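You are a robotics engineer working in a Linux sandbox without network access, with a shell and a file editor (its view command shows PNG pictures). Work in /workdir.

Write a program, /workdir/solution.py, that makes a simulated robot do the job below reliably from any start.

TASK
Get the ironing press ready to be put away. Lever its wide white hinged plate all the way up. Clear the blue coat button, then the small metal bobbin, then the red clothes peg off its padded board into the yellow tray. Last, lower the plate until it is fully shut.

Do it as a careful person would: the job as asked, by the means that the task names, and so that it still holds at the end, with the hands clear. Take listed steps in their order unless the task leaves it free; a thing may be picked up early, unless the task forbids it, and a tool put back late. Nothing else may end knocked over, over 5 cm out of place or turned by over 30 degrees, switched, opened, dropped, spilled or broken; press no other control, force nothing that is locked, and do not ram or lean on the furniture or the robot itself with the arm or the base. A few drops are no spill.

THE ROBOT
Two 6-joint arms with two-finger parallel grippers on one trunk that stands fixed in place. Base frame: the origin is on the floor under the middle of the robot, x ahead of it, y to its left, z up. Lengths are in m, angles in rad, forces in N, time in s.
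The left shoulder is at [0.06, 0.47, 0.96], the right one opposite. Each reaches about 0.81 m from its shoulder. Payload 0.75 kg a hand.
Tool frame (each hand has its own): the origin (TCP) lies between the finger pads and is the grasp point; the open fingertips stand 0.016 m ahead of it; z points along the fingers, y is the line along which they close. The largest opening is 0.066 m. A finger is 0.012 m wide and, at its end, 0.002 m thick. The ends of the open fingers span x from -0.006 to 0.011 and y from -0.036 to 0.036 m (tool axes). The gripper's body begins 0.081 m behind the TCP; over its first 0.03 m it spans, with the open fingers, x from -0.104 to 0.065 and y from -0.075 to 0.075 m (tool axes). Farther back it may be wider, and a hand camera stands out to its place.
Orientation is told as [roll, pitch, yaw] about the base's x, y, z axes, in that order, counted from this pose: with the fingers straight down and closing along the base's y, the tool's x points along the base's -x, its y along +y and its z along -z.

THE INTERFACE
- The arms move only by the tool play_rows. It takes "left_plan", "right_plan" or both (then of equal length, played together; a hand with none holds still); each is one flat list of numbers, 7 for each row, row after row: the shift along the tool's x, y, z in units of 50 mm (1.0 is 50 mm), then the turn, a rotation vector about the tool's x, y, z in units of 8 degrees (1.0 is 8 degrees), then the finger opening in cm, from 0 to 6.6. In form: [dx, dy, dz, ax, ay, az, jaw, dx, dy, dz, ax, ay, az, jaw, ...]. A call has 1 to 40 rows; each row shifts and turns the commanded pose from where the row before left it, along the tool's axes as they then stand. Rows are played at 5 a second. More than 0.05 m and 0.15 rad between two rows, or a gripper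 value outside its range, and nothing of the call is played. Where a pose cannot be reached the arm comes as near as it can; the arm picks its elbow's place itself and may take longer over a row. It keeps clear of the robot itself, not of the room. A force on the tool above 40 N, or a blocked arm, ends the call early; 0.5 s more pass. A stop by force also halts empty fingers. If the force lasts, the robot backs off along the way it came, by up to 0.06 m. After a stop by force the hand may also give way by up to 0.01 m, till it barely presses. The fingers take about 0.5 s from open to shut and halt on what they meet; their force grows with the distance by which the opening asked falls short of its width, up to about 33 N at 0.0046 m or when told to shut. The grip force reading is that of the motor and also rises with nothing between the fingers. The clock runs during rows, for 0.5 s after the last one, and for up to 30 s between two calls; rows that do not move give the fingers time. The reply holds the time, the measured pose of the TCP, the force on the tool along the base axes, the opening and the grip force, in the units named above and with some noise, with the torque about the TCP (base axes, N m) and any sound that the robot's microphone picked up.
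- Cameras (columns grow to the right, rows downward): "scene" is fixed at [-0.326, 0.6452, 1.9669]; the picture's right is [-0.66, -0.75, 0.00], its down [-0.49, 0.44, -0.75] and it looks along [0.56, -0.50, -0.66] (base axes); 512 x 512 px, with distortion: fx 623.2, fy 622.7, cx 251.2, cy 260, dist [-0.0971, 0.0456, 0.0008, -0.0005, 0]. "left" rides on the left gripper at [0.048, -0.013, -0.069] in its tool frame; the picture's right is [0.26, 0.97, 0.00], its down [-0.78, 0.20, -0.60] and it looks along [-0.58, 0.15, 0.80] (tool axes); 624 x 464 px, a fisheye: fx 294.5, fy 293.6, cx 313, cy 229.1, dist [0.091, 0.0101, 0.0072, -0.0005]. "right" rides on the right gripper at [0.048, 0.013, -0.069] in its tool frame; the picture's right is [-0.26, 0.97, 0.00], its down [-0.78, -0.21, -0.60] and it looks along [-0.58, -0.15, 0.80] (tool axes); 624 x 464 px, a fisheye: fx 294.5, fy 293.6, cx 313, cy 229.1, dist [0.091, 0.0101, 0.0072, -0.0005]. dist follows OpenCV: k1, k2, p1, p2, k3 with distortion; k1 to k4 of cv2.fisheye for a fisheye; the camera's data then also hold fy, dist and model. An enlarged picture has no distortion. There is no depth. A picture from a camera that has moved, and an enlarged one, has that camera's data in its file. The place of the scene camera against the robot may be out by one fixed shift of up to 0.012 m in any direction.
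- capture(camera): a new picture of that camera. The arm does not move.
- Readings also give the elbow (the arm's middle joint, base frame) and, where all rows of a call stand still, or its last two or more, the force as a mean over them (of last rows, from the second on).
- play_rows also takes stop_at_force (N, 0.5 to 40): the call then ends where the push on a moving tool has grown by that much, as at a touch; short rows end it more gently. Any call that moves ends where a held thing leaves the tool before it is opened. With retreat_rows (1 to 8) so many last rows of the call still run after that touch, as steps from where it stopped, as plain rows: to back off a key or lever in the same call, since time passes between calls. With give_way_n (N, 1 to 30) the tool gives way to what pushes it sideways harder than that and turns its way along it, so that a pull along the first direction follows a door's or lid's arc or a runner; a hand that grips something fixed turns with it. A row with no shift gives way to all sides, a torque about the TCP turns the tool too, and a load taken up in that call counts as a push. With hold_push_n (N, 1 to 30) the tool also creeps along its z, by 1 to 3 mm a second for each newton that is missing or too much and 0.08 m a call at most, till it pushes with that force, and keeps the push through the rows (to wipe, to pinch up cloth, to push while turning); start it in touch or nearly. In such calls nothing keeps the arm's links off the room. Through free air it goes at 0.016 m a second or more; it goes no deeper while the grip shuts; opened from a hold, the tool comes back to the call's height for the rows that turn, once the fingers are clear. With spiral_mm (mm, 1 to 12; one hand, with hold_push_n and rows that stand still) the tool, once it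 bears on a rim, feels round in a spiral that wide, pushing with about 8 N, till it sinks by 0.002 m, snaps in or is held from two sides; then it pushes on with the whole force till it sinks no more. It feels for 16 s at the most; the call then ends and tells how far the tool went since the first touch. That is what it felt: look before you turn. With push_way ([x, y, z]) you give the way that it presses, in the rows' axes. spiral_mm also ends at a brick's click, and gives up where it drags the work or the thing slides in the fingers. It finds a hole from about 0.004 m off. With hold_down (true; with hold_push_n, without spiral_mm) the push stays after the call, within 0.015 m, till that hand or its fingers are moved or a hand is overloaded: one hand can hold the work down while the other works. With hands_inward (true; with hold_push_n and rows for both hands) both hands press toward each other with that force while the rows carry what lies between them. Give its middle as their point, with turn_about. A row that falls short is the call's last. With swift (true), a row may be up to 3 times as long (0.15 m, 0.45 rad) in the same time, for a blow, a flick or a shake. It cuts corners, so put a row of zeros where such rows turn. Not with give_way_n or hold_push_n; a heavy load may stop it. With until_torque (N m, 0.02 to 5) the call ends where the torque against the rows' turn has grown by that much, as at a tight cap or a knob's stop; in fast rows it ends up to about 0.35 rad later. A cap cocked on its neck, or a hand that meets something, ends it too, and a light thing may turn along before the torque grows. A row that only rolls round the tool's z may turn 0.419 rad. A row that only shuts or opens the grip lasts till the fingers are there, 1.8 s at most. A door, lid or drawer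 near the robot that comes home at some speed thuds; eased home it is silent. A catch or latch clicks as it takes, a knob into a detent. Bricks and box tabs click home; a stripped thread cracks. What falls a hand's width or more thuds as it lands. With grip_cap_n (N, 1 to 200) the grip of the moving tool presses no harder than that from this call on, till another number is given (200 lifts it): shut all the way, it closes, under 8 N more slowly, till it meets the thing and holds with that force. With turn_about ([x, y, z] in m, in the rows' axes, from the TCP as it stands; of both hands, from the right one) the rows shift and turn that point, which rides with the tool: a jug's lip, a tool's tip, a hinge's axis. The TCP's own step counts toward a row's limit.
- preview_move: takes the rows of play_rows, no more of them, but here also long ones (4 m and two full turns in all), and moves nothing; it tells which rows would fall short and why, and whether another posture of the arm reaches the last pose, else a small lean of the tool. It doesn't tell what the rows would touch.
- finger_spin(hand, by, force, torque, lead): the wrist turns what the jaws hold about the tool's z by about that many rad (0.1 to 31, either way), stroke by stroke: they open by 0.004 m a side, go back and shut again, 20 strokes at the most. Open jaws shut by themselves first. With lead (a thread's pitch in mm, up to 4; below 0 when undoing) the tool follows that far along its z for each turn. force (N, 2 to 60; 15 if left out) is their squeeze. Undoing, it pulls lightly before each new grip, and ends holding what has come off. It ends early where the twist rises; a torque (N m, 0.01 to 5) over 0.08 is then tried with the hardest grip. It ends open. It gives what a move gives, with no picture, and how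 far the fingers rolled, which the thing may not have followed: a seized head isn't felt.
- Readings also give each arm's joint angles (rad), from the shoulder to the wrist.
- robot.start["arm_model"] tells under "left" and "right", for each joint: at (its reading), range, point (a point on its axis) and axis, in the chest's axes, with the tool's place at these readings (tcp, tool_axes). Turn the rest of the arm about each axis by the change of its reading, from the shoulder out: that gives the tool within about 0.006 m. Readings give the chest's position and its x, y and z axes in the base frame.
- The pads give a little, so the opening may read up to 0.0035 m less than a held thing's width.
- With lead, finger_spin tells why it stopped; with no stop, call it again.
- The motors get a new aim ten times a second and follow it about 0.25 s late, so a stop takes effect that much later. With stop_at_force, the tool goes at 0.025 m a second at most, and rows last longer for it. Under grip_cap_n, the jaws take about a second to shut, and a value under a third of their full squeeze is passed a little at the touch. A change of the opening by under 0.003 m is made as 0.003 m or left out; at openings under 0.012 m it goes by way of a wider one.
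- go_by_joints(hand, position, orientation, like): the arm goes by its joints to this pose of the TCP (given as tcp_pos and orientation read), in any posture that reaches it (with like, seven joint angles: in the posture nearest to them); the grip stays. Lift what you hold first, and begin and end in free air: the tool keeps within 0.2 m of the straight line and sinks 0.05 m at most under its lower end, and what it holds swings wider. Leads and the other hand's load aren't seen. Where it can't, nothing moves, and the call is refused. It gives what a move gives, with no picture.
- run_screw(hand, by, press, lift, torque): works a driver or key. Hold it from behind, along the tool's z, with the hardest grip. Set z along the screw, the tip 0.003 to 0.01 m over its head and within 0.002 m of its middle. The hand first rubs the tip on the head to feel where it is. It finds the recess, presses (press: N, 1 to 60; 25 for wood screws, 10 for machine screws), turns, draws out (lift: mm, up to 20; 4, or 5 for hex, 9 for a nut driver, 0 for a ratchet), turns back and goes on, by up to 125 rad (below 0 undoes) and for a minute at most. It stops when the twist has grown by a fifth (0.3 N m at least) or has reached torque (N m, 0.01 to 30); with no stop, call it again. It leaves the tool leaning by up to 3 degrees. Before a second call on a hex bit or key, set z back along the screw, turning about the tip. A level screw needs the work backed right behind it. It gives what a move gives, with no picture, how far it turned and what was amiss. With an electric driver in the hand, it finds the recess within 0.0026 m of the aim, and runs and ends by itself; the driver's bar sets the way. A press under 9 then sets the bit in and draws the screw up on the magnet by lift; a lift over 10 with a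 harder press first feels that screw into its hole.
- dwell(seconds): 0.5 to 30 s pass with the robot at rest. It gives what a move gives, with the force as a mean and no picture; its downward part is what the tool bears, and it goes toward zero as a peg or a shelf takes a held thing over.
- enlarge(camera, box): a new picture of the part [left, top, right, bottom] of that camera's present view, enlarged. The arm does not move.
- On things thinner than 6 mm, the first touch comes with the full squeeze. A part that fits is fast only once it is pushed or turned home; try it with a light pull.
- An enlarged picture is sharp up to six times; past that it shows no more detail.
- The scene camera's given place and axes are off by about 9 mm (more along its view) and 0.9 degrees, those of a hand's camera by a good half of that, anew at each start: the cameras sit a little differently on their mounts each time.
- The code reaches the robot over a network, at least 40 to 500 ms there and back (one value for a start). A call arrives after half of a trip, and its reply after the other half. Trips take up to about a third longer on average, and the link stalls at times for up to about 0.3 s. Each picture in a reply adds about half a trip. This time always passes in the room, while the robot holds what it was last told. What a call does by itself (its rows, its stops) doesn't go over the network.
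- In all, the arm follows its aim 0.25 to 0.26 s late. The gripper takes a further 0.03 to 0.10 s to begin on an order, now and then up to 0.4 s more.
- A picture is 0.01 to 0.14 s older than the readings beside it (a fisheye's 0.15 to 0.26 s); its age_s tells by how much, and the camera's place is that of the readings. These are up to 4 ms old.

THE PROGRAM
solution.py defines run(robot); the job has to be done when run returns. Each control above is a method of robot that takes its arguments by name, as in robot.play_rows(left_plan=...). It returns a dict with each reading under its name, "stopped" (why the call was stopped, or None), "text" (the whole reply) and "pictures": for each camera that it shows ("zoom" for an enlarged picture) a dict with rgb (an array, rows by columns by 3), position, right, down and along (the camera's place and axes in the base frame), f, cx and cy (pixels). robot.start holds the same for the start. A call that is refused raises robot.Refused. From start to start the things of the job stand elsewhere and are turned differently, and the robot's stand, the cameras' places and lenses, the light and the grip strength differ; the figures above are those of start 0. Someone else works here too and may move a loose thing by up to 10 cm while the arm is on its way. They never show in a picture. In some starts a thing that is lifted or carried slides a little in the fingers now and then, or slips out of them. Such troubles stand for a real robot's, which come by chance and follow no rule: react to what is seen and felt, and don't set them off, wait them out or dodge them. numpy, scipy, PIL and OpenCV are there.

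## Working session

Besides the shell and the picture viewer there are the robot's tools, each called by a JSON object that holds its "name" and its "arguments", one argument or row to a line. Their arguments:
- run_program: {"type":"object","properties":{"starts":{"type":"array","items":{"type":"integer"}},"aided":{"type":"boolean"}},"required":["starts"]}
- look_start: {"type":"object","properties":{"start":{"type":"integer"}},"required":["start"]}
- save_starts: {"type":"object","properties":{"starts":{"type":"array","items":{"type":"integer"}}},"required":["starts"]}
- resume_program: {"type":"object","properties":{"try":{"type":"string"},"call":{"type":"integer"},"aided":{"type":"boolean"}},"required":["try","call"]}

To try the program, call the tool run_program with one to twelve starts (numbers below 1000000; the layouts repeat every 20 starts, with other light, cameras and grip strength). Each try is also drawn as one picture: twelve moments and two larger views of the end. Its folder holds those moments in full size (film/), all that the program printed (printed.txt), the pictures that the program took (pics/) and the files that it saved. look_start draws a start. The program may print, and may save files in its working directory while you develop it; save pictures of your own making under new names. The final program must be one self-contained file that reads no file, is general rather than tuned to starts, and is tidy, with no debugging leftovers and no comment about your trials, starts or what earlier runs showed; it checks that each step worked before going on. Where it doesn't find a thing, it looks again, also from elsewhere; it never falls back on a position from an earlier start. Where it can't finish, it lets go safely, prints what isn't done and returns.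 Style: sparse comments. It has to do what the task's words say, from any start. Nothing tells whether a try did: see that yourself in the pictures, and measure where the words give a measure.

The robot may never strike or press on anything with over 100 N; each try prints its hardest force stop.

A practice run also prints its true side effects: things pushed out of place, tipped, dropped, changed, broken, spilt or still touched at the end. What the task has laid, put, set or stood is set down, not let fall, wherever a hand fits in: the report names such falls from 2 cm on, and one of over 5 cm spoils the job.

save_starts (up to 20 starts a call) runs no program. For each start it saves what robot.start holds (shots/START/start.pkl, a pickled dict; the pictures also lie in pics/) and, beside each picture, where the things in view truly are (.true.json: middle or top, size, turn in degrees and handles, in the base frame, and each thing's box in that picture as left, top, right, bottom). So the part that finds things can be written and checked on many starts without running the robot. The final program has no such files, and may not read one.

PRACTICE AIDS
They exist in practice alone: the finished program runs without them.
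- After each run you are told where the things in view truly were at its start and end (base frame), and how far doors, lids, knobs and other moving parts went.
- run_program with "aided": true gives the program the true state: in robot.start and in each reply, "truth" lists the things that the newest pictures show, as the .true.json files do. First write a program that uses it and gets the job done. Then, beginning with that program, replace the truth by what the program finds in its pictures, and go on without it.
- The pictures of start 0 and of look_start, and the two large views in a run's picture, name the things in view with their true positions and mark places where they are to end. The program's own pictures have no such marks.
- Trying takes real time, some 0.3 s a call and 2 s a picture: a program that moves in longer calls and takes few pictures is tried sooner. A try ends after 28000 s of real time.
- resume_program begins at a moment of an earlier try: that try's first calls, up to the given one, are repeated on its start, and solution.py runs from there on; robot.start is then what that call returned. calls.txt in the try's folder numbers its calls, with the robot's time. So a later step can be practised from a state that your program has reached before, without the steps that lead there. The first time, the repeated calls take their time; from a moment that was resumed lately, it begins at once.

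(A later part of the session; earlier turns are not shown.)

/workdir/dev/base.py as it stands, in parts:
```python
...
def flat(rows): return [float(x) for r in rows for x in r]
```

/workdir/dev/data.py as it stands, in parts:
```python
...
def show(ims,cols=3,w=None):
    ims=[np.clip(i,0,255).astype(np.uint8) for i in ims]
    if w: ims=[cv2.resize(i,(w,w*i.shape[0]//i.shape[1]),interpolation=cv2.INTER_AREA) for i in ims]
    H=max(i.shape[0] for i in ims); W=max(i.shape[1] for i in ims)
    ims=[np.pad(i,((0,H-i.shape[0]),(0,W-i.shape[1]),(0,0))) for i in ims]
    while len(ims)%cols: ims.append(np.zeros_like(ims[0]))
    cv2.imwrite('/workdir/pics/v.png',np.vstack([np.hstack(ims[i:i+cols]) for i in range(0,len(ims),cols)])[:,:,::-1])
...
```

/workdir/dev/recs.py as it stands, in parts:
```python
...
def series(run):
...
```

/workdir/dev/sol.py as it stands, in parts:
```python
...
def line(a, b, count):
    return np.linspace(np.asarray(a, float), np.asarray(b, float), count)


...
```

```bash
cd /workdir; ls runs | tail -20; wc -l src/*.py
```

```text
007_start1
007_start10
007_start11
007_start14
007_start16
007_start18
007_start19
007_start2
007_start3
007_start5
007_start7
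007_start8
008_start1
008_start10
008_start7
009_start10
009_start3
009_start7
010_start10
010_start7
   87 src/a_geom.py
  160 src/b_view.py
  127 src/c_press.py
  143 src/d_arm.py
  144 src/f_job.py
    8 src/z_run.py
  669 total
```

```bash
cd /workdir; cat src/a_geom.py src/d_arm.py
```

```text
"""Open the ironing press, clear its board into the tray, and shut it again."""
import cv2
import numpy as np
from scipy.optimize import least_squares
from scipy.spatial.transform import Rotation

DEG = np.pi / 180
X, Y, Z = np.eye(3)
TOOL_DOWN = np.diag([-1.0, 1.0, -1.0])

# Fingertips in the tool frame.
TIP_Z, TIP_NEAR, TIP_FAR = 0.016, 0.0075, -0.0025
TIP = np.array([(TIP_NEAR + TIP_FAR) / 2, 0.0, TIP_Z])
OPEN = 0.066
TOOL_ERROR = np.array([0.005, 0.005, 0.005, 1.6 * DEG, 1.8 * DEG, 2.6 * DEG])

# The press in its own frame: origin in the middle of the board's top, x towards the hinge.
BOARD_X, BOARD_Y, BOARD_THICK, BOARD_ROUND = 0.14, 0.30, 0.022, 0.008
HINGE = np.array([0.18, 0.0, 0.065])
TABLE_Z = -0.085
PLATE_TRAVEL = 60 * DEG

# The plate as it lies when shut, from the hinge.
BAR = np.array([-0.3646, 0.0, -0.032])
BAR_RADIUS, BAR_HALF = 0.009, 0.10
PLATE_LOW, PLATE_HIGH = np.array([-0.32, -0.30, -0.065]), np.array([-0.04, 0.30, -0.012])
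SHOE_DROOP = 0.002


class Trouble(Exception):
    pass


def unit(v):
    v = np.asarray(v, float)
    return v / (np.linalg.norm(v, axis=-1, keepdims=True) + 1e-12)


def rot(vector):
    return Rotation.from_rotvec(vector).as_matrix()


def rotvec(matrix):
    return Rotation.from_matrix(matrix).as_rotvec()


def line(a, b, count):
    return np.linspace(np.asarray(a, float), np.asarray(b, float), count)


def leaning(heading, lean, spin=0.0):
    """Tool axes with the fingers down, leaning towards heading, and spun about the vertical."""
    return rot(Z * heading) @ rot(-Y * lean) @ rot(Z * spin) @ TOOL_DOWN


def read_pose(reply, hand):
    turn = Rotation.from_euler("xyz", reply[hand + "_orientation"]).as_matrix()
    return np.array(reply[hand + "_tcp_pos"], float), turn @ TOOL_DOWN


def true_pose(pose, error):
    """A read pose corrected by a shift (base axes) and a turn (tool axes)."""
    return pose[0] + error[:3], pose[1] @ rot(error[3:])


class Press:
    def __init__(self, origin, yaw, angle=None):
        self.origin, self.yaw, self.angle = np.array(origin, float), yaw, angle
        self.axes = rot(Z * yaw)

    def to_base(self, points):
        return np.asarray(points) @ self.axes.T + self.origin

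    def to_local(self, points):
        return (np.asarray(points) - self.origin) @ self.axes

    def from_plate(self, points, angle):
        return self.to_base(np.asarray(points) @ rot(Y * angle).T + HINGE)

    def to_plate(self, points, angle):
        return (self.to_local(points) - HINGE) @ rot(Y * angle)

    def angle_at(self, bar_point):
        arm = self.to_local(bar_point) - HINGE
        return np.arctan2(arm[2], -arm[0]) - np.arctan2(BAR[2], -BAR[0])


FRICTION_LAG = np.array([0.005, 0.013, 0.008, 0.003, 0.007, 0.005])
SAG = 0.005 * Z


def difference(goal, pose):
    return np.r_[goal[0] - pose[0], rotvec(goal[1] @ pose[1].T)]


def nudged(pose, twist):
    return pose[0] + twist[:3], rot(twist[3:]) @ pose[1]


def shifted(pose, shift):
    return pose[0] + shift, pose[1]


class Joints:
    """Kinematics of one arm."""

    def __init__(self, start, hand):
        model = start["arm_model"][hand]
        chest, axes = np.array(start["chest position"]), np.array(start["chest axes"])
        self.used = np.ptp(model["range"], axis=1) > 0.1
        self.zero, self.range = np.array(model["at"])[self.used], np.array(model["range"])[self.used]
        self.points = np.array(model["point"])[self.used] @ axes + chest
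        self.axes = unit(np.array(model["axis"])[self.used] @ axes)
        self.tool = np.array(model["tcp"]) @ axes + chest, (np.array(model["tool_axes"]) @ axes).T

    def forward(self, angles):
        """The tool's pose and Jacobian."""
        turn, shift, points, axes = np.eye(3), np.zeros(3), [], []
        for point, axis, own in zip(self.points, self.axes, rot(self.axes * (angles - self.zero)[:, None])):
            points.append(turn @ point + shift)
            axes.append(turn @ axis)
            shift, turn = shift + turn @ (point - own @ point), turn @ own
        tcp = turn @ self.tool[0] + shift
        return (tcp, turn @ self.tool[1]), np.vstack([np.cross(axes, tcp - points).T, np.transpose(axes)])

    def solve(self, pose, angles):
        """Joint angles for a pose, and by how much they miss it."""
        weight = np.r_[1, 1, 1, 0.2, 0.2, 0.2]
        for _ in range(40):
            reached, jacobian = self.forward(angles)
            miss, jacobian = difference(pose, reached) * weight, jacobian * weight[:, None]
            if np.linalg.norm(miss) < 3e-5:
                break
            step = jacobian.T @ np.linalg.solve(jacobian @ jacobian.T + 1e-4 * np.eye(6), miss)
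            angles = np.clip(angles + step * min(1, 0.3 / abs(step).max()), *self.range.T)
        return angles, np.linalg.norm(miss)


class Arm:
    """One arm. Poses are true ones unless they are called read."""

    def __init__(self, robot, hand):
        self.robot, self.hand, self.joints = robot, hand, Joints(robot.start, hand)
        self.side = 1 if hand == "left" else -1
        self.mount, self.error = np.zeros(6), np.zeros(6)
        self.lag = np.array([-FRICTION_LAG, FRICTION_LAG])
        self.jaw = OPEN
        self.take(robot.start)
        self.aim = self.read

    def take(self, reply):
        self.read, self.width = read_pose(reply, self.hand), reply[self.hand + "_width"]
        self.force = np.array(reply[self.hand + "_contact_force"])
        self.angles = self.joints.solve(self.read, np.array(reply[self.hand + "_joint angles"])[self.joints.used])[0]

    @property
    def pose(self):
        return true_pose(self.read, self.error)

    def as_read(self, pose):
        return pose[0] - self.error[:3], pose[1] @ rot(-self.error[3:])

    def view(self, picture=None):
        picture = picture or self.robot.capture(camera=self.hand)["pictures"][self.hand]
        return View(picture, self.read, self.width, self.mount, self.error)

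    def play(self, aims, step=0.03, rest=1, **limits):
        """Send the aim through these read poses; tell whether it got to the end."""
        rows, last = [], self.aim
        for aim in aims:
            twist = difference(aim, last)
            count = int(max(np.linalg.norm(twist[:3]) / step, np.linalg.norm(twist[3:]) / (3.5 * step))) + 1
            for _ in range(count):
                rows.append((np.r_[twist[:3] @ last[1] / 0.05, twist[3:] @ last[1] / (8 * DEG)] / count,
                             nudged(last, twist / count)))
                last = rows[-1][1]
        rows += [(np.zeros(6), last)] * rest
        for first in range(0, len(rows), 40):
            batch = rows[first:first + 40]
            plan = [float(value) for row, _ in batch for value in (*row, 100 * self.jaw)]
            reply = self.robot.play_rows(**{self.hand + "_plan": plan}, **limits)
            self.take(reply)
            self.aim = batch[-1][1]
            if reply["stopped"] or "out of reach" in reply["text"]:
                self.aim = self.read
                return False
        return True

    def lead(self):
        """How far each joint's aim lies beyond the joint."""
        return np.clip(self.joints.solve(self.aim, self.angles)[0] - self.angles, -0.03, 0.03)

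    def go(self, *poses, step=0.03, within=None, touch=False, **limits):
        """Move through poses, leading each joint by what its friction holds back."""
        via, goal = [self.as_read(pose) for pose in poses[:-1]], self.as_read(poses[-1])
        for _ in range(4):
            before = self.angles
            for pose in via:
                before = self.joints.solve(pose, before)[0]
            angles = self.joints.solve(goal, before)[0]
            turn = angles - before
            lead = np.where(abs(turn) > 0.0015, np.where(turn > 0, self.lag[1], self.lag[0]), self.lead())
            if not self.play(via + [nudged(goal, self.joints.forward(angles)[1] @ lead)], step, **limits):
                return False
            if not touch:
                lead = self.lead()
                ways = [lead < self.lag.mean(0), lead > self.lag.mean(0)] & (abs(self.angles - before) > 0.004)
                self.lag += 0.5 * ways * (lead - self.lag)
            via = []
            if within is None or np.linalg.norm(self.read[0] - goal[0]) < within:
                break
        return True

    def set_jaw(self, opening, **limits):
        self.jaw = opening
        for _ in range(4):
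            before = self.width
            self.play([], rest=3, **limits)
            if abs(self.width - before) < 0.001 or abs(self.width - opening) < 0.001:
                break

    def relax(self):
        self.play([shifted(self.read, SAG)], step=0.015)

    def to_wrist(self, pose):
        """From the shoulder to the wrist."""
        hand = np.linalg.norm(self.joints.tool[0] - self.joints.points[4])
        return pose[0] - hand * pose[1][:, 2] - self.joints.points[1]
```

```bash
cd /workdir; cat src/f_job.py src/z_run.py; cat dev/recs.py dev/wrap.py
```

```text
GRIP_ASIDE, GRIP_DEPTH = -0.065, 0.004
BAR_WIDTH_AT_TCP, FINGER_TAPER = 0.0155, 0.21
SWINGS = np.linspace(-0.2, 1.0, 13)
SOFTNESS = 0.0027


class Job:
    def __init__(self, robot):
        self.left, self.right = Arm(robot, "left"), Arm(robot, "right")
        self.robot, self.press = robot, None

    def stand_back(self, arm):
        y, lean = (0.2, 30) if arm is self.left else (-0.25, 35)
        arm.jaw = OPEN
        arm.go((np.array([0.25, y, 1.2]), leaning(-arm.side * 35 * DEG, lean * DEG)))

    def survey(self):
        views = []
        for arm in (self.left, self.right):
            first = arm.view(self.robot.start["pictures"][arm.hand])
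            self.stand_back(arm)
            views.append(arm.view())
            arm.mount = views[-1].mount = fit_mount([first, views[-1]])[0]
        press = search_press(views)
        press.angle = 25 * DEG
        self.press, _ = fit_press(views, press)
        self.press.angle = plate_angle(views, self.press, -3 * DEG, 65 * DEG)
        self.left.error, self.right.error = (view.error for view in views)

    def look_at_plate(self, expected):
        view = self.left.view()
        self.press.angle = expected
        if expected > 30 * DEG:
            refit_error(view, self.press)
            self.left.error = view.error
        angle = plate_angle([view], self.press, expected - 9 * DEG, expected + 9 * DEG)
        print('   look: expected %.1f seen %s true %s score %.2f' % (expected / DEG, angle and round(angle / DEG, 1), self.robot.truth.get('ironing press plate', {}).get('now'), plate_angle.score.max()))
        self.press.angle = expected if angle is None else angle

    def handle_pose(self, angle, swing, depth=GRIP_DEPTH):
        """The right tool on the bar. As swing grows, the wrist comes round towards the shoulder."""
        turn = rot(Y * (42 - 42 * swing) * DEG) @ rot(Z * (46 * swing - 10) * DEG)
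        axes = self.press.axes @ turn @ np.array([-Y, -Z, X]).T
        return self.press.from_plate(BAR + GRIP_ASIDE * Y, angle) + depth * axes[:, 2], axes

    def stretches(self, angle, lead=0.0):
        return np.array([np.linalg.norm(self.right.to_wrist(shifted(self.handle_pose(angle, s), lead))) for s in SWINGS])

    def swing_for(self, angle, stretch, lead=0.0):
        return np.interp(-stretch, -self.stretches(angle, lead), SWINGS)

    def bar_depth(self):
        return (BAR_WIDTH_AT_TCP - self.right.width) / FINGER_TAPER

    def held_bar(self):
        tcp, axes = self.right.pose
        return tcp - np.clip(self.bar_depth(), -0.01, 0.025) * axes[:, 2]

    def report(self, tag):
        arm = self.right
        print(tag, 'held %.1f true %s' % (self.press.angle_at(self.held_bar()) / DEG, self.robot.truth.get('ironing press plate', {}).get('now')), 'F', arm.force, '|F| %.0f' % np.linalg.norm(arm.force), 'w', arm.width, np.round(arm.angles, 2).tolist()[1:5])

    def take_handle(self, stretch):
        arm, angle = self.right, self.press.angle
        self.swing = self.swing_for(angle, stretch)
        axes = self.handle_pose(angle, self.swing)[1]
        clear = -0.009 * (axes[:, 1] @ self.press.axes @ rot(Y * angle) @ X) * axes[:, 1]
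        arm.jaw = 0.056
        arm.go(shifted(self.handle_pose(angle, self.swing, -0.075), clear))
        depth = 0.0
        for _ in range(5):
            arm.go(shifted(self.handle_pose(angle, self.swing, depth), clear), step=0.015, within=0.005)
            arm.set_jaw(0.0, grip_cap_n=15)
            self.report('grip %.2f' % self.swing)
            if 0.008 < arm.width < 0.02 and abs(self.bar_depth() - GRIP_DEPTH) < 0.007:
                break
            depth += 0.012 if arm.width < 0.008 else -0.012 if arm.width > 0.02 else GRIP_DEPTH - self.bar_depth()
            arm.set_jaw(0.045)
        self.look_at_plate(angle)
        self.learn_bar()

    def learn_bar(self):
        shift = (self.press.from_plate(BAR, self.press.angle) - self.held_bar()) @ self.press.axes
        self.right.error[:3] += self.press.axes @ (shift * [1, 0, 1])
        print('   shift', shift * 1000)

    def lift(self, push):
        """Lift with the elbow bending all the way: its friction then takes from the force reading."""
        arm, start, end = self.right, self.press.angle, PLATE_TRAVEL + 2 * DEG
        first = np.linalg.norm(arm.to_wrist(arm.pose))
        count = int((end - start) / (0.7 * DEG)) + 1
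        aims, swing = [], self.swing
        for row in range(1, count + 9):
            angle = start + (end - start) * max(row - 8, 0) / count
            ahead = self.press.axes @ rot(Y * angle) @ unit(np.cross(Y, BAR))
            along = unit(arm.to_wrist(self.handle_pose(angle, swing)))
            lead = np.clip(row / 6 - 0.3, 0, 1) * push * SOFTNESS * (ahead - (ahead @ along) * along) + SAG
            swing = self.swing_for(angle, first - 0.004 * min(row / 3, 1) - 0.006 * row / (count + 8), lead)
            aims.append(arm.as_read(shifted(self.handle_pose(angle, swing), lead)))
        for k in range(0, len(aims), 10):
            if not arm.play(aims[k:k + 10], rest=0):
                break
            self.report('lift %d' % k)
        self.swing = swing
        arm.relax()
        self.report('relaxed')
        self.look_at_plate(self.press.angle_at(self.held_bar()))
        self.learn_bar()

    def raise_plate(self):
        for push in (18, 22, 26, 26):
            self.take_handle(max(0.51, self.stretches(PLATE_TRAVEL + 2 * DEG)[-1] + 0.01))
            self.lift(push)
            self.leave_handle(1)
            self.look_at_plate(self.press.angle)
            if self.press.angle > PLATE_TRAVEL - 0.9 * DEG:
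                break

    def leave_handle(self, way):
        """Let go with the finger that could move the plate back the farther from the bar."""
        arm = self.right
        arm.set_jaw(0.024)
        tcp, axes = arm.pose
        arm.jaw = 0.05
        beside = tcp - way * 0.011 * axes[:, 1] - 0.01 * axes[:, 2]
        arm.go((beside, axes), step=0.005)
        self.report('opened')
        arm.go((beside - 0.065 * axes[:, 2], axes), step=0.015)
        self.report('left')
        self.stand_back(arm)

    def lower_plate(self):
        arm = self.right
        self.take_handle(max(0.51, self.stretches(self.press.angle)[-1] + 0.005))
        start, swing = self.press.angle, self.swing
        for low, high in ((0, 0.4), (0.4, 0.8), (0.8, 1)):
            arm.play([arm.as_read(self.handle_pose(start + part * (-3 * DEG - start), swing + part * (0.25 - swing))) for part in np.linspace(low, high, 24)[1:]])
            self.report('down')
        arm.relax()
        self.leave_handle(-1)
        self.look_at_plate(0.0)
        arm.view()


def run(robot):
    job = Job(robot)
    job.survey()
    print(job.press.origin * 1000, job.press.yaw / DEG, job.press.angle / DEG)
    job.raise_plate()
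    job.look_at_plate(PLATE_TRAVEL)
    job.right.view()
    job.lower_plate()
from data import *
def series(run):
    fs=sorted(glob.glob('/workdir/runs/%s/rec*.pkl'%run)); st=pickle.load(open(fs[0],'rb'))[2]; K={h:Joints(st,h) for h in('left','right')}
    aim={h:read_pose(st,h) for h in K}; prev=st; out=[]
    for f in fs[1:]:
        n,kw,r=pickle.load(open(f,'rb'))
        if n!='play_rows': continue
        for h in K:
            if h+'_plan' not in kw: continue
            p,R=aim[h]
            for row in np.reshape(kw[h+'_plan'],(-1,7)): p=p+R@row[:3]*.05; R=R@rot(row[3:6]*8*DEG)
            stop=bool(r['stopped']) or 'out of reach' in r['text']
            aim[h]=read_pose(r,h) if stop else (p,R)
            q=K[h].solve(read_pose(r,h),np.array(r[h+'_joint angles'])[K[h].used])[0]; qa=K[h].solve(aim[h],q)[0]
            ang=[t['now'] for t in r.get('truth',[]) if t['name']=='ironing press plate']
            out.append(dict(i=int(f[-7:-4]),h=h,q=q,lead=qa-q,J=K[h].forward(q)[1],F=np.array(r[h+'_contact_force']),T=np.array(r[h+'_ft_torque']),stop=stop,ang=ang[0] if ang else None,r=r,kw=kw,dq=q-np.array(prev[h+'_joint angles'])[K[h].used],dp=aim[h][0]-read_pose(r,h)[0],pts=K[h]))
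        prev=r
    return out


import pickle, time
np.set_printoptions(precision=1, suppress=True, linewidth=220)
class Log:
    def __init__(s, robot):
        s.r = robot; s.start = robot.start; s.Refused = robot.Refused; s.n = 0; s.truth = {}; s.save('start', {}, robot.start)
    def save(s, name, kw, rep):
        s.truth.update({t['name']: t for t in rep.get('truth', [])}); s.last = rep
        pickle.dump((name, kw, rep), open('rec%03d.pkl' % s.n, 'wb')); s.n += 1
    def __getattr__(s, name):
        def call(**kw):
            rep = getattr(s.r, name)(**kw); s.save(name, kw, rep)
            if rep.get('stopped') or 'out of reach' in rep['text']: print('  [%d] STOP'%(s.n-1), rep.get('stopped') or 'reach')
            return rep
        return call
if 'run' in globals():
    _run = run
    def run(robot): _run(Log(robot))
```

```bash
cd /workdir; cat runs/010_start10/printed.txt | head -40; cat dev/t15.py; cd dev; python t15.py 010_start10 2>&1 | head -50
```

```text
[572.1  15.3 878. ] 0.013396542670872556 25.50000000000004
grip 0.03 held 23.9 true 23.8 F [ 3.6 -0.5  0.3] |F| 4 w 0.0177 [0.48, 1.08, -0.82, 1.4]
grip 0.03 held 24.2 true 23.7 F [-0.9  5.9  6.9] |F| 9 w 0.0137 [0.48, 1.1, -0.82, 1.37]
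   look: expected 25.5 seen 24.6 true 23.7 score 1.16
   shift [-4.9 66.6  4.1]
  [17] STOP stopped in row 10 (right hand): the force on the tool passed its limit at 40 N (the readings are from after the stop); the commanded pose is now the measured one
relaxed held 24.3 true 23.5 F [ -6.8 -19.7 -14.5] |F| 25 w 0.0139 [0.47, 1.13, -0.81, 1.35]
   look: expected 24.3 seen 24.4 true 23.5 score 1.24
   shift [ 0.  67.3  0.7]
opened held 26.3 true 23.5 F [ -9.  -22.6  -8.1] |F| 26 w 0.05 [0.47, 1.05, -0.8, 1.4]
left held 28.0 true 23.5 F [ 0.4 -3.1 -9.9] |F| 10 w 0.05 [0.47, 0.94, -0.81, 1.57]
   look: expected 24.4 seen 24.3 true 23.5 score 1.58
grip 0.01 held 23.5 true 22.4 F [-1.2 -1.7  2.1] |F| 3 w 0.0146 [0.49, 1.1, -0.81, 1.4]
   look: expected 24.3 seen 23.3 true 22.4 score 1.25
   shift [ 0.6 66.2 -1.1]
  [30] STOP stopped in row 9 (right hand): the force on the tool passed its limit at 40 N (the readings are from after the stop); the commanded pose is now the measured one
relaxed held 23.2 true 22.4 F [ -6.  -20.2 -15.5] |F| 26 w 0.015 [0.47, 1.12, -0.79, 1.37]
   look: expected 23.2 seen 23.3 true 22.4 score 1.31
   shift [-0.8 67.1  0.9]
opened held 25.0 true 22.4 F [ -9.6 -23.3  -8.5] |F| 27 w 0.05 [0.49, 1.05, -0.79, 1.43]
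left held 27.2 true 22.4 F [-0.6 -2.8 -9.1] |F| 10 w 0.05 [0.48, 0.93, -0.79, 1.59]
   look: expected 23.3 seen 23.2 true 22.4 score 1.62
grip -0.01 held 22.4 true 21.5 F [-2.3 -1.9  2.6] |F| 4 w 0.0146 [0.5, 1.1, -0.8, 1.4]
   look: expected 23.2 seen 22.4 true 21.5 score 1.24
   shift [ 0.1 66.3 -0.4]
  [43] STOP stopped in row 7 (right hand): the force on the tool passed its limit at 40 N (the readings are from after the stop); the commanded pose is now the measured one
relaxed held 22.4 true 21.5 F [ -4.6 -16.1 -12.1] |F| 21 w 0.0146 [0.49, 1.12, -0.8, 1.39]
   look: expected 22.4 seen 22.3 true 21.5 score 1.26
   shift [ 0.3 66.5 -0.8]
opened held 23.8 true 21.5 F [ -9.2 -22.1  -8.1] |F| 25 w 0.0498 [0.49, 1.05, -0.79, 1.42]
left held 27.2 true 21.5 F [ -2.1  -9.1 -10.2] |F| 14 w 0.0498 [0.49, 0.92, -0.8, 1.61]
   look: expected 22.3 seen 22.3 true 21.5 score 1.63
grip -0.02 held 21.8 true 20.9 F [ 0.1 -2.1  1.8] |F| 3 w 0.0148 [0.51, 1.08, -0.8, 1.43]
   look: expected 22.3 seen 21.7 true 20.9 score 1.14
   shift [-0.5 65.6 -0.3]
  [56] STOP stopped in row 7 (right hand): the force on the tool passed its limit at 40 N (the readings are from after the stop); the commanded pose is now the measured one
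relaxed held 21.6 true 20.8 F [ -7.9 -21.  -14.9] |F| 27 w 0.0148 [0.5, 1.1, -0.79, 1.4]
   look: expected 21.6 seen 21.7 true 20.8 score 1.23
   shift [ 0.5 66.   0.5]
opened held 23.5 true 20.8 F [-10.  -22.6  -9. ] |F| 26 w 0.05 [0.51, 1.03, -0.78, 1.46]
from recs import *
for run,hi in (('009_start10',34),('009_start7',22)):
    for e in series(run):
        if e['h']=='right' and 4<e['i']<hi:
            print('%2d'%e['i'],'lead',np.round(e['lead']*1000).astype(int),'dp',e['dp']*1000,'dq',np.round(e['dq']*1000).astype(int),'F',e['F'],'T',np.round(e['T'],2).tolist(),e['ang'],'STOP' if e['stop'] else '')
 5 lead [ -3  -8 -10   8  -3  -6] dp [ 0.4 -0.   6.2] dq [ 274  855 -461 -707   -8 -560] F [ -3.9 -19.1  -7.5] T [0.21, 0.08, 0.18] 25.0 
 6 lead [-5 -6  5  9 -7 -1] dp [ 0.8 -1.3  0.6] dq [-157   76   27    3 -168   18] F [-2.6 -4.2  1.7] T [-0.11, -0.03, -0.15] 25.0 
 7 lead [ -2 -22  -8   7  -8  -3] dp [-0.4  0.  13.6] dq [ 10   1  -5   2   1 -14] F [-3.4 -8.8 -6.2] T [-0.01, 0.04, -0.12] 25.0 
 8 lead [ -2 -22  -4   1  -9   5] dp [ 0.  -0.8 13.1] dq [ 2  0 -4 -6  0  2] F [-0.3  0.3 -2.2] T [-0.09, 0.18, -0.1] 25.0 
 9 lead [ -2 -22   8   2  -8   5] dp [-0.6 -2.5  8.4] dq [ 0  0  1 12 -1  1] F [ 4.2 12.7  4.2] T [-0.15, -0.07, -0.15] 25.0 
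10 lead [  0 -22   6   7  -7   3] dp [-1.7 -1.6  8.7] dq [-2  0  1 -4  0 -1] F [3.2 5.3 0.3] T [0.01, -0.03, -0.03] 23.9 
11 lead [ -1 -22   5   8  -7   2] dp [-1.6 -1.6  8.9] dq [ 1  1 -1 -1  0  0] F [3.6 4.8 0.4] T [-0.03, -0.03, -0.01] 23.9 
13 lead [-16  -1   2 -12 -18 -10] dp [ 8.2 -3.   2. ] dq [ -8   1   8  -1 -31  20] F [-8.3  2.3  8.5] T [-0.09, 0.22, -0.61] 23.8 
14 lead [0 0 0 0 0 0] dp [0. 0. 0.] dq [ -5   4 -15  27  -3 -30] F [2.4 5.9 3.2] T [0.41, 0.01, 0.23] 23.8 STOP
15 lead [ 0  0 -1  0  0 -1] dp [0.1 0.1 0.1] dq [0 0 1 1 0 1] F [1.3 5.3 1.9] T [0.18, -0.07, -0.02] 23.8 
17 lead [  3  -4 -20  -8  13 -16] dp [ 0.4  0.8 10.6] dq [ -9  -3  36 -28 -22  34] F [ -7.6 -19.6  -8.7] T [0.61, -0.42, 0.27] 23.4 
18 lead [0 0 0 0 0 0] dp [0. 0. 0.] dq [-18   7 -80  60  29 -89] F [ 4.8 11.5  6.8] T [0.33, -0.01, 0.06] 26.0 STOP
19 lead [ 0  1 -2  0  2 -2] dp [0.1 0.1 0.1] dq [ 1 -1  2  0 -1  2] F [ 4.7 12.1  5.9] T [0.09, 0.11, -0.27] 26.0 
21 lead [  7  -5 -29 -14   7 -18] dp [-0.3  3.9 15.2] dq [  5  -9  50 -43 -19  47] F [ -6.7 -22.9 -19. ] T [0.65, -0.45, 0.36] 25.0 
22 lead [0 0 0 0 0 0] dp [0. 0. 0.] dq [ -6   4 -24  23  11 -25] F [ 4.9 11.9  6.5] T [-0.06, 0.2, -0.31] 25.6 STOP
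23 lead [-1  1 -3  3  2 -2] dp [0.1 0.  0.2] dq [ 0  0  1 -2  1  2] F [ 4.3 11.3  5.3] T [-0.07, 0.18, -0.43] 25.6 
25 lead [ 11  -5 -30 -14   9 -20] dp [-1.7  5.2 15.7] dq [  4  -1  29 -24  -8  33] F [ -6.2 -23.7 -17.7] T [0.67, -0.45, 0.32] 24.7 
26 lead [0 0 0 0 0 0] dp [0. 0. 0.] dq [ -4   4 -19  17   9 -17] F [ 4.4 12.3  6. ] T [-0.19, 0.24, -0.43] 25.1 STOP
27 lead [ 0  0 -1  0  0  0] dp [0.1 0.  0.1] dq [ 0  1 -2  1  1  0] F [ 5.3 12.9  7.8] T [-0.19, 0.22, -0.43] 25.0 
29 lead [ 12  -5 -35  -7  14 -27] dp [-2.6  5.7 16. ] dq [  5  -3  32 -27 -16  35] F [ -5.6 -24.5 -18. ] T [0.59, -0.46, 0.34] 24.2 
30 lead [0 0 0 0 0 0] dp [0. 0. 0.] dq [ -6   5 -26  31  11 -34] F [0.7 2.6 2.3] T [0.02, -0.04, -0.03] 24.5 STOP
31 lead [ 0 -1  1  0 -2 -1] dp [0.1 0.  0.1] dq [-1  1 -3  0  3  0] F [1.1 3.4 1.2] T [-0.02, -0.01, -0.11] 24.5 
33 lead [ 13 -10 -28 -11   4 -24] dp [-2.8  6.4 17.4] dq [  7   2  24 -27   0  36] F [ -6.4 -25.5 -19. ] T [0.52, -0.42, 0.41] 23.5 
 5 lead [-3 -5 -8 -1 -3 -4] dp [ 1.3 -0.1  4.9] dq [ 315  932 -589 -674  216 -614] F [ -2.6 -20.4  -8.4] T [0.25, 0.13, 0.23] 25.0 
 6 lead [-4  0  6  0 -4  9] dp [ 1.5 -1.3 -1.9] dq [-155   21  113    0 -207   30] F [0.1 3.4 6. ] T [-0.14, 0.16, -0.26] 25.0 
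 7 lead [  0 -14   5   2  -7   5] dp [-0.5 -0.8  4.8] dq [8 2 0 0 3 8] F [-0.3 -4.3 -0.6] T [0.2, 0.11, 0.29] 25.0 
 8 lead [ -1 -12   0  -1  -4  -2] dp [ 0.3 -0.9  6.3] dq [ 0  1  5  5 -1  7] F [ 2.3 12.2  7.1] T [-0.14, 0.19, -0.32] 24.9 
 9 lead [ -1 -12   0  -1  -4  -2] dp [ 0.4 -0.9  6.5] dq [-1  1  2  0 -1  1] F [ 1.6 11.3  6.3] T [-0.14, 0.14, -0.34] 24.9 
11 lead [  5 -38  13   0 -15  -7] dp [-3.8 -1.1 14.7] dq [   6  -47  108  -51 -101   60] F [10.3 19.7  3. ] T [-0.03, 0.3, -0.53] 24.3 
12 lead [-45 -61  -6  -8 -13 -39] dp [ 11.  -26.9  39.9] dq [-241 -200  120  -11 -825 -278] F [-2.1 21.5 -7.7] T [0.36, -0.3, -0.74] 42.9 
13 lead [-3  1  0  4 -5 -7] dp [ 0.7  0.2 -0.4] dq [ 3  0 -1 -3  6  6] F [ 0.4 -3.9  0.8] T [0.47, -0.04, 0.29] 42.9 
15 lead [0 0 0 0 0 0] dp [0. 0. 0.] dq [ 119  251 -490  122  833  -60] F [ 4.7 15.9 12.7] T [-0.13, 0.19, -0.35] 41.0 STOP
16 lead [0 0 0 0 0 0] dp [0. 0. 0.] dq [ -1  21 -45  15  41 -23] F [ 7.9 15.4 11. ] T [-0.05, 0.35, -0.19] 41.0 STOP
17 lead [ 0  1 -2  1  2 -2] dp [0.  0.  0.1] dq [ 1  1  0 -1 -1  2] F [ 7.2 15.4 11.2] T [-0.06, 0.19, -0.2] 41.0 
19 lead [0 0 0 0 0 0] dp [0. 0. 0.] dq [   5 -150  302  -61 -223  126] F [ 0.9 -0.2 -0.8] T [-0.05, -0.1, -0.08] 38.5 STOP
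20 lead [0 0 0 0 0 0] dp [0. 0. 0.] dq [ -3   3 -12  -2   2  -7] F [4.  9.9 7.4] T [0.01, 0.18, -0.04] 39.1 STOP
21 lead [ 0  1 -1  0  2 -2] dp [0.  0.  0.1] dq [-1  0  1  0 -2  2] F [4.  9.2 7.2] T [-0.01, 0.15, -0.1] 39.1 
```

```bash
cd /workdir/dev; cat data.py; cat > t20.py <<'E'
from recs import *
np.set_printoptions(precision=2,suppress=True,linewidth=200)
L=[];Tq=[]
for run in ('008_start1','008_start7','009_start7','009_start10','009_start3','010_start10','010_start7'):
    for e in series(run):
        if e['h']=='right' and not e['stop']:
            L.append(e['lead']); Tq.append(-e['J'].T@np.r_[e['F'],e['T']])
L=np.array(L);Tq=np.array(Tq)
print(len(L))
import matplotlib; matplotlib.use('Agg'); import matplotlib.pyplot as plt
fig,ax=plt.subplots(2,3,figsize=(15,8))
for j in range(6):
    ax.flat[j].plot(L[:,j]*1000,Tq[:,j],'.'); ax.flat[j].grid(); ax.flat[j].set_title('joint %d'%j)
    print(j,np.polyfit(L[:,j],Tq[:,j],1))
plt.savefig('../pics/v.png',dpi=70)
E
python t20.py; cat ../runs/010_start10/calls.txt | head -22 | cut -c1-200
```

```text
import sys, glob, pickle, time; sys.path.insert(0,'/workdir/dev')
import os; os.system('cat /workdir/src/*.py > /workdir/dev/sol.py')
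from sol import *
np.set_printoptions(precision=1, suppress=True, linewidth=200)
def load(run):
    run=glob.glob('/workdir/runs/'+run)[0]; out={}; last=None
    for f in sorted(glob.glob(run+'/rec*.pkl')):
        n,kw,r=pickle.load(open(f,'rb')); i=int(f[-7:-4])
        if 'left_tcp_pos' in r: last=r
        def mk(h,pic):
            v=View(pic,read_pose(last,h),last[h+'_width'],np.zeros(6),np.zeros(6)); v.hand=h; v.truth={t['name']:t for t in r.get('truth',[])}; v.rep=last; return v
        if n=='start':
            out['start']=r
            for h in ('left','right'):
                if h in r['pictures']: out[h]=mk(h,r['pictures'][h])
        elif n in('capture','enlarge') and kw['camera']!='scene': out[i]=mk(kw['camera'],list(r['pictures'].values())[0])
    return out
def show(ims,cols=3,w=None):
    ims=[np.clip(i,0,255).astype(np.uint8) for i in ims]
    if w: ims=[cv2.resize(i,(w,w*i.shape[0]//i.shape[1]),interpolation=cv2.INTER_AREA) for i in ims]
    H=max(i.shape[0] for i in ims); W=max(i.shape[1] for i in ims)
    ims=[np.pad(i,((0,H-i.shape[0]),(0,W-i.shape[1]),(0,0))) for i in ims]
    while len(ims)%cols: ims.append(np.zeros_like(ims[0]))
    cv2.imwrite('/workdir/pics/v.png',np.vstack([np.hstack(ims[i:i+cols]) for i in range(0,len(ims),cols)])[:,:,::-1])
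def dots(im,uv,col=(255,0,255),r=1):
    for u in np.asarray(uv).reshape(-1,2):
        if abs(u).max()<5000: cv2.circle(im,(int(round(u[0]*4)),int(round(u[1]*4))),r*4,col,-1,cv2.LINE_AA,2)
S7=[1,2,3,5,7,8,10,11,14,16,18,19]
297
1 2.9 s play_rows
2 3.2 s capture
3 6.3 s play_rows
4 6.6 s capture
5 11.9 s play_rows
6 14.2 s play_rows
7 15.4 s play_rows
8 16.7 s play_rows
9 17.9 s play_rows
10 21.0 s play_rows
11 22.5 s play_rows
12 24.1 s play_rows
13 25.6 s play_rows
14 28.4 s play_rows
15 29.9 s play_rows
16 30.2 s capture
17 33.2 s play_rows
18 34.5 s play_rows
19 34.8 s capture
20 36.8 s play_rows
21 38.4 s play_rows
22 40.5 s play_rowsTraceback (most recent call last):
  File "/workdir/dev/t20.py", line 10, in <module>
    import matplotlib; matplotlib.use('Agg'); import matplotlib.pyplot as plt
    ^^^^^^^^^^^^^^^^^
ModuleNotFoundError: No module named 'matplotlib'
```

```bash
cd /workdir/dev; cat > plot.py <<'E'
import numpy as np, cv2
def panel(series,title='',size=(420,300),lines=False):
    im=np.full((size[1],size[0],3),255,np.uint8)
    xs=np.concatenate([s[0] for s in series]); ys=np.concatenate([s[1] for s in series])
    x0,x1,y0,y1=xs.min(),xs.max()+1e-9,ys.min(),ys.max()+1e-9
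    P=lambda x,y:(int(40+(x-x0)/(x1-x0)*(size[0]-50)),int(size[1]-25-(y-y0)/(y1-y0)*(size[1]-45)))
    for t in np.linspace(0,1,5):
        x=x0+t*(x1-x0); y=y0+t*(y1-y0)
        cv2.line(im,P(x,y0),P(x,y1),(225,)*3); cv2.line(im,P(x0,y),P(x1,y),(225,)*3)
        cv2.putText(im,'%.3g'%x,(P(x,y0)[0]-18,size[1]-8),0,.35,(0,0,0)); cv2.putText(im,'%.3g'%y,(0,P(x0,y)[1]+3),0,.35,(0,0,0))
    cols=[(200,0,0),(0,140,0),(0,0,220),(200,120,0),(150,0,150),(0,150,150),(0,0,0)]
    for k,(x,y) in enumerate(series):
        pts=[P(a,b) for a,b in zip(x,y)]
        if lines: cv2.polylines(im,[np.array(pts)],False,cols[k%7],1,cv2.LINE_AA)
        else:
            for p in pts: cv2.circle(im,p,2,cols[k%7],-1)
    cv2.putText(im,title,(45,14),0,.45,(0,0,0)); return im
E
sed -i '/import matplotlib/,$d' t20.py; cat >> t20.py <<'E'
from plot import panel
show([panel([(L[:,j]*1000,Tq[:,j])],'joint %d'%j) for j in range(6)])
for j in range(6): print(j,np.polyfit(L[:,j],Tq[:,j],1))
E
python t20.py
```

```text
297
0 [136.18   0.53]
1 [102.27   0.13]
2 [278.22   0.29]
3 [30.39 -0.16]
4 [-6.88 -0.58]
5 [ 5.44 -0.05]
```

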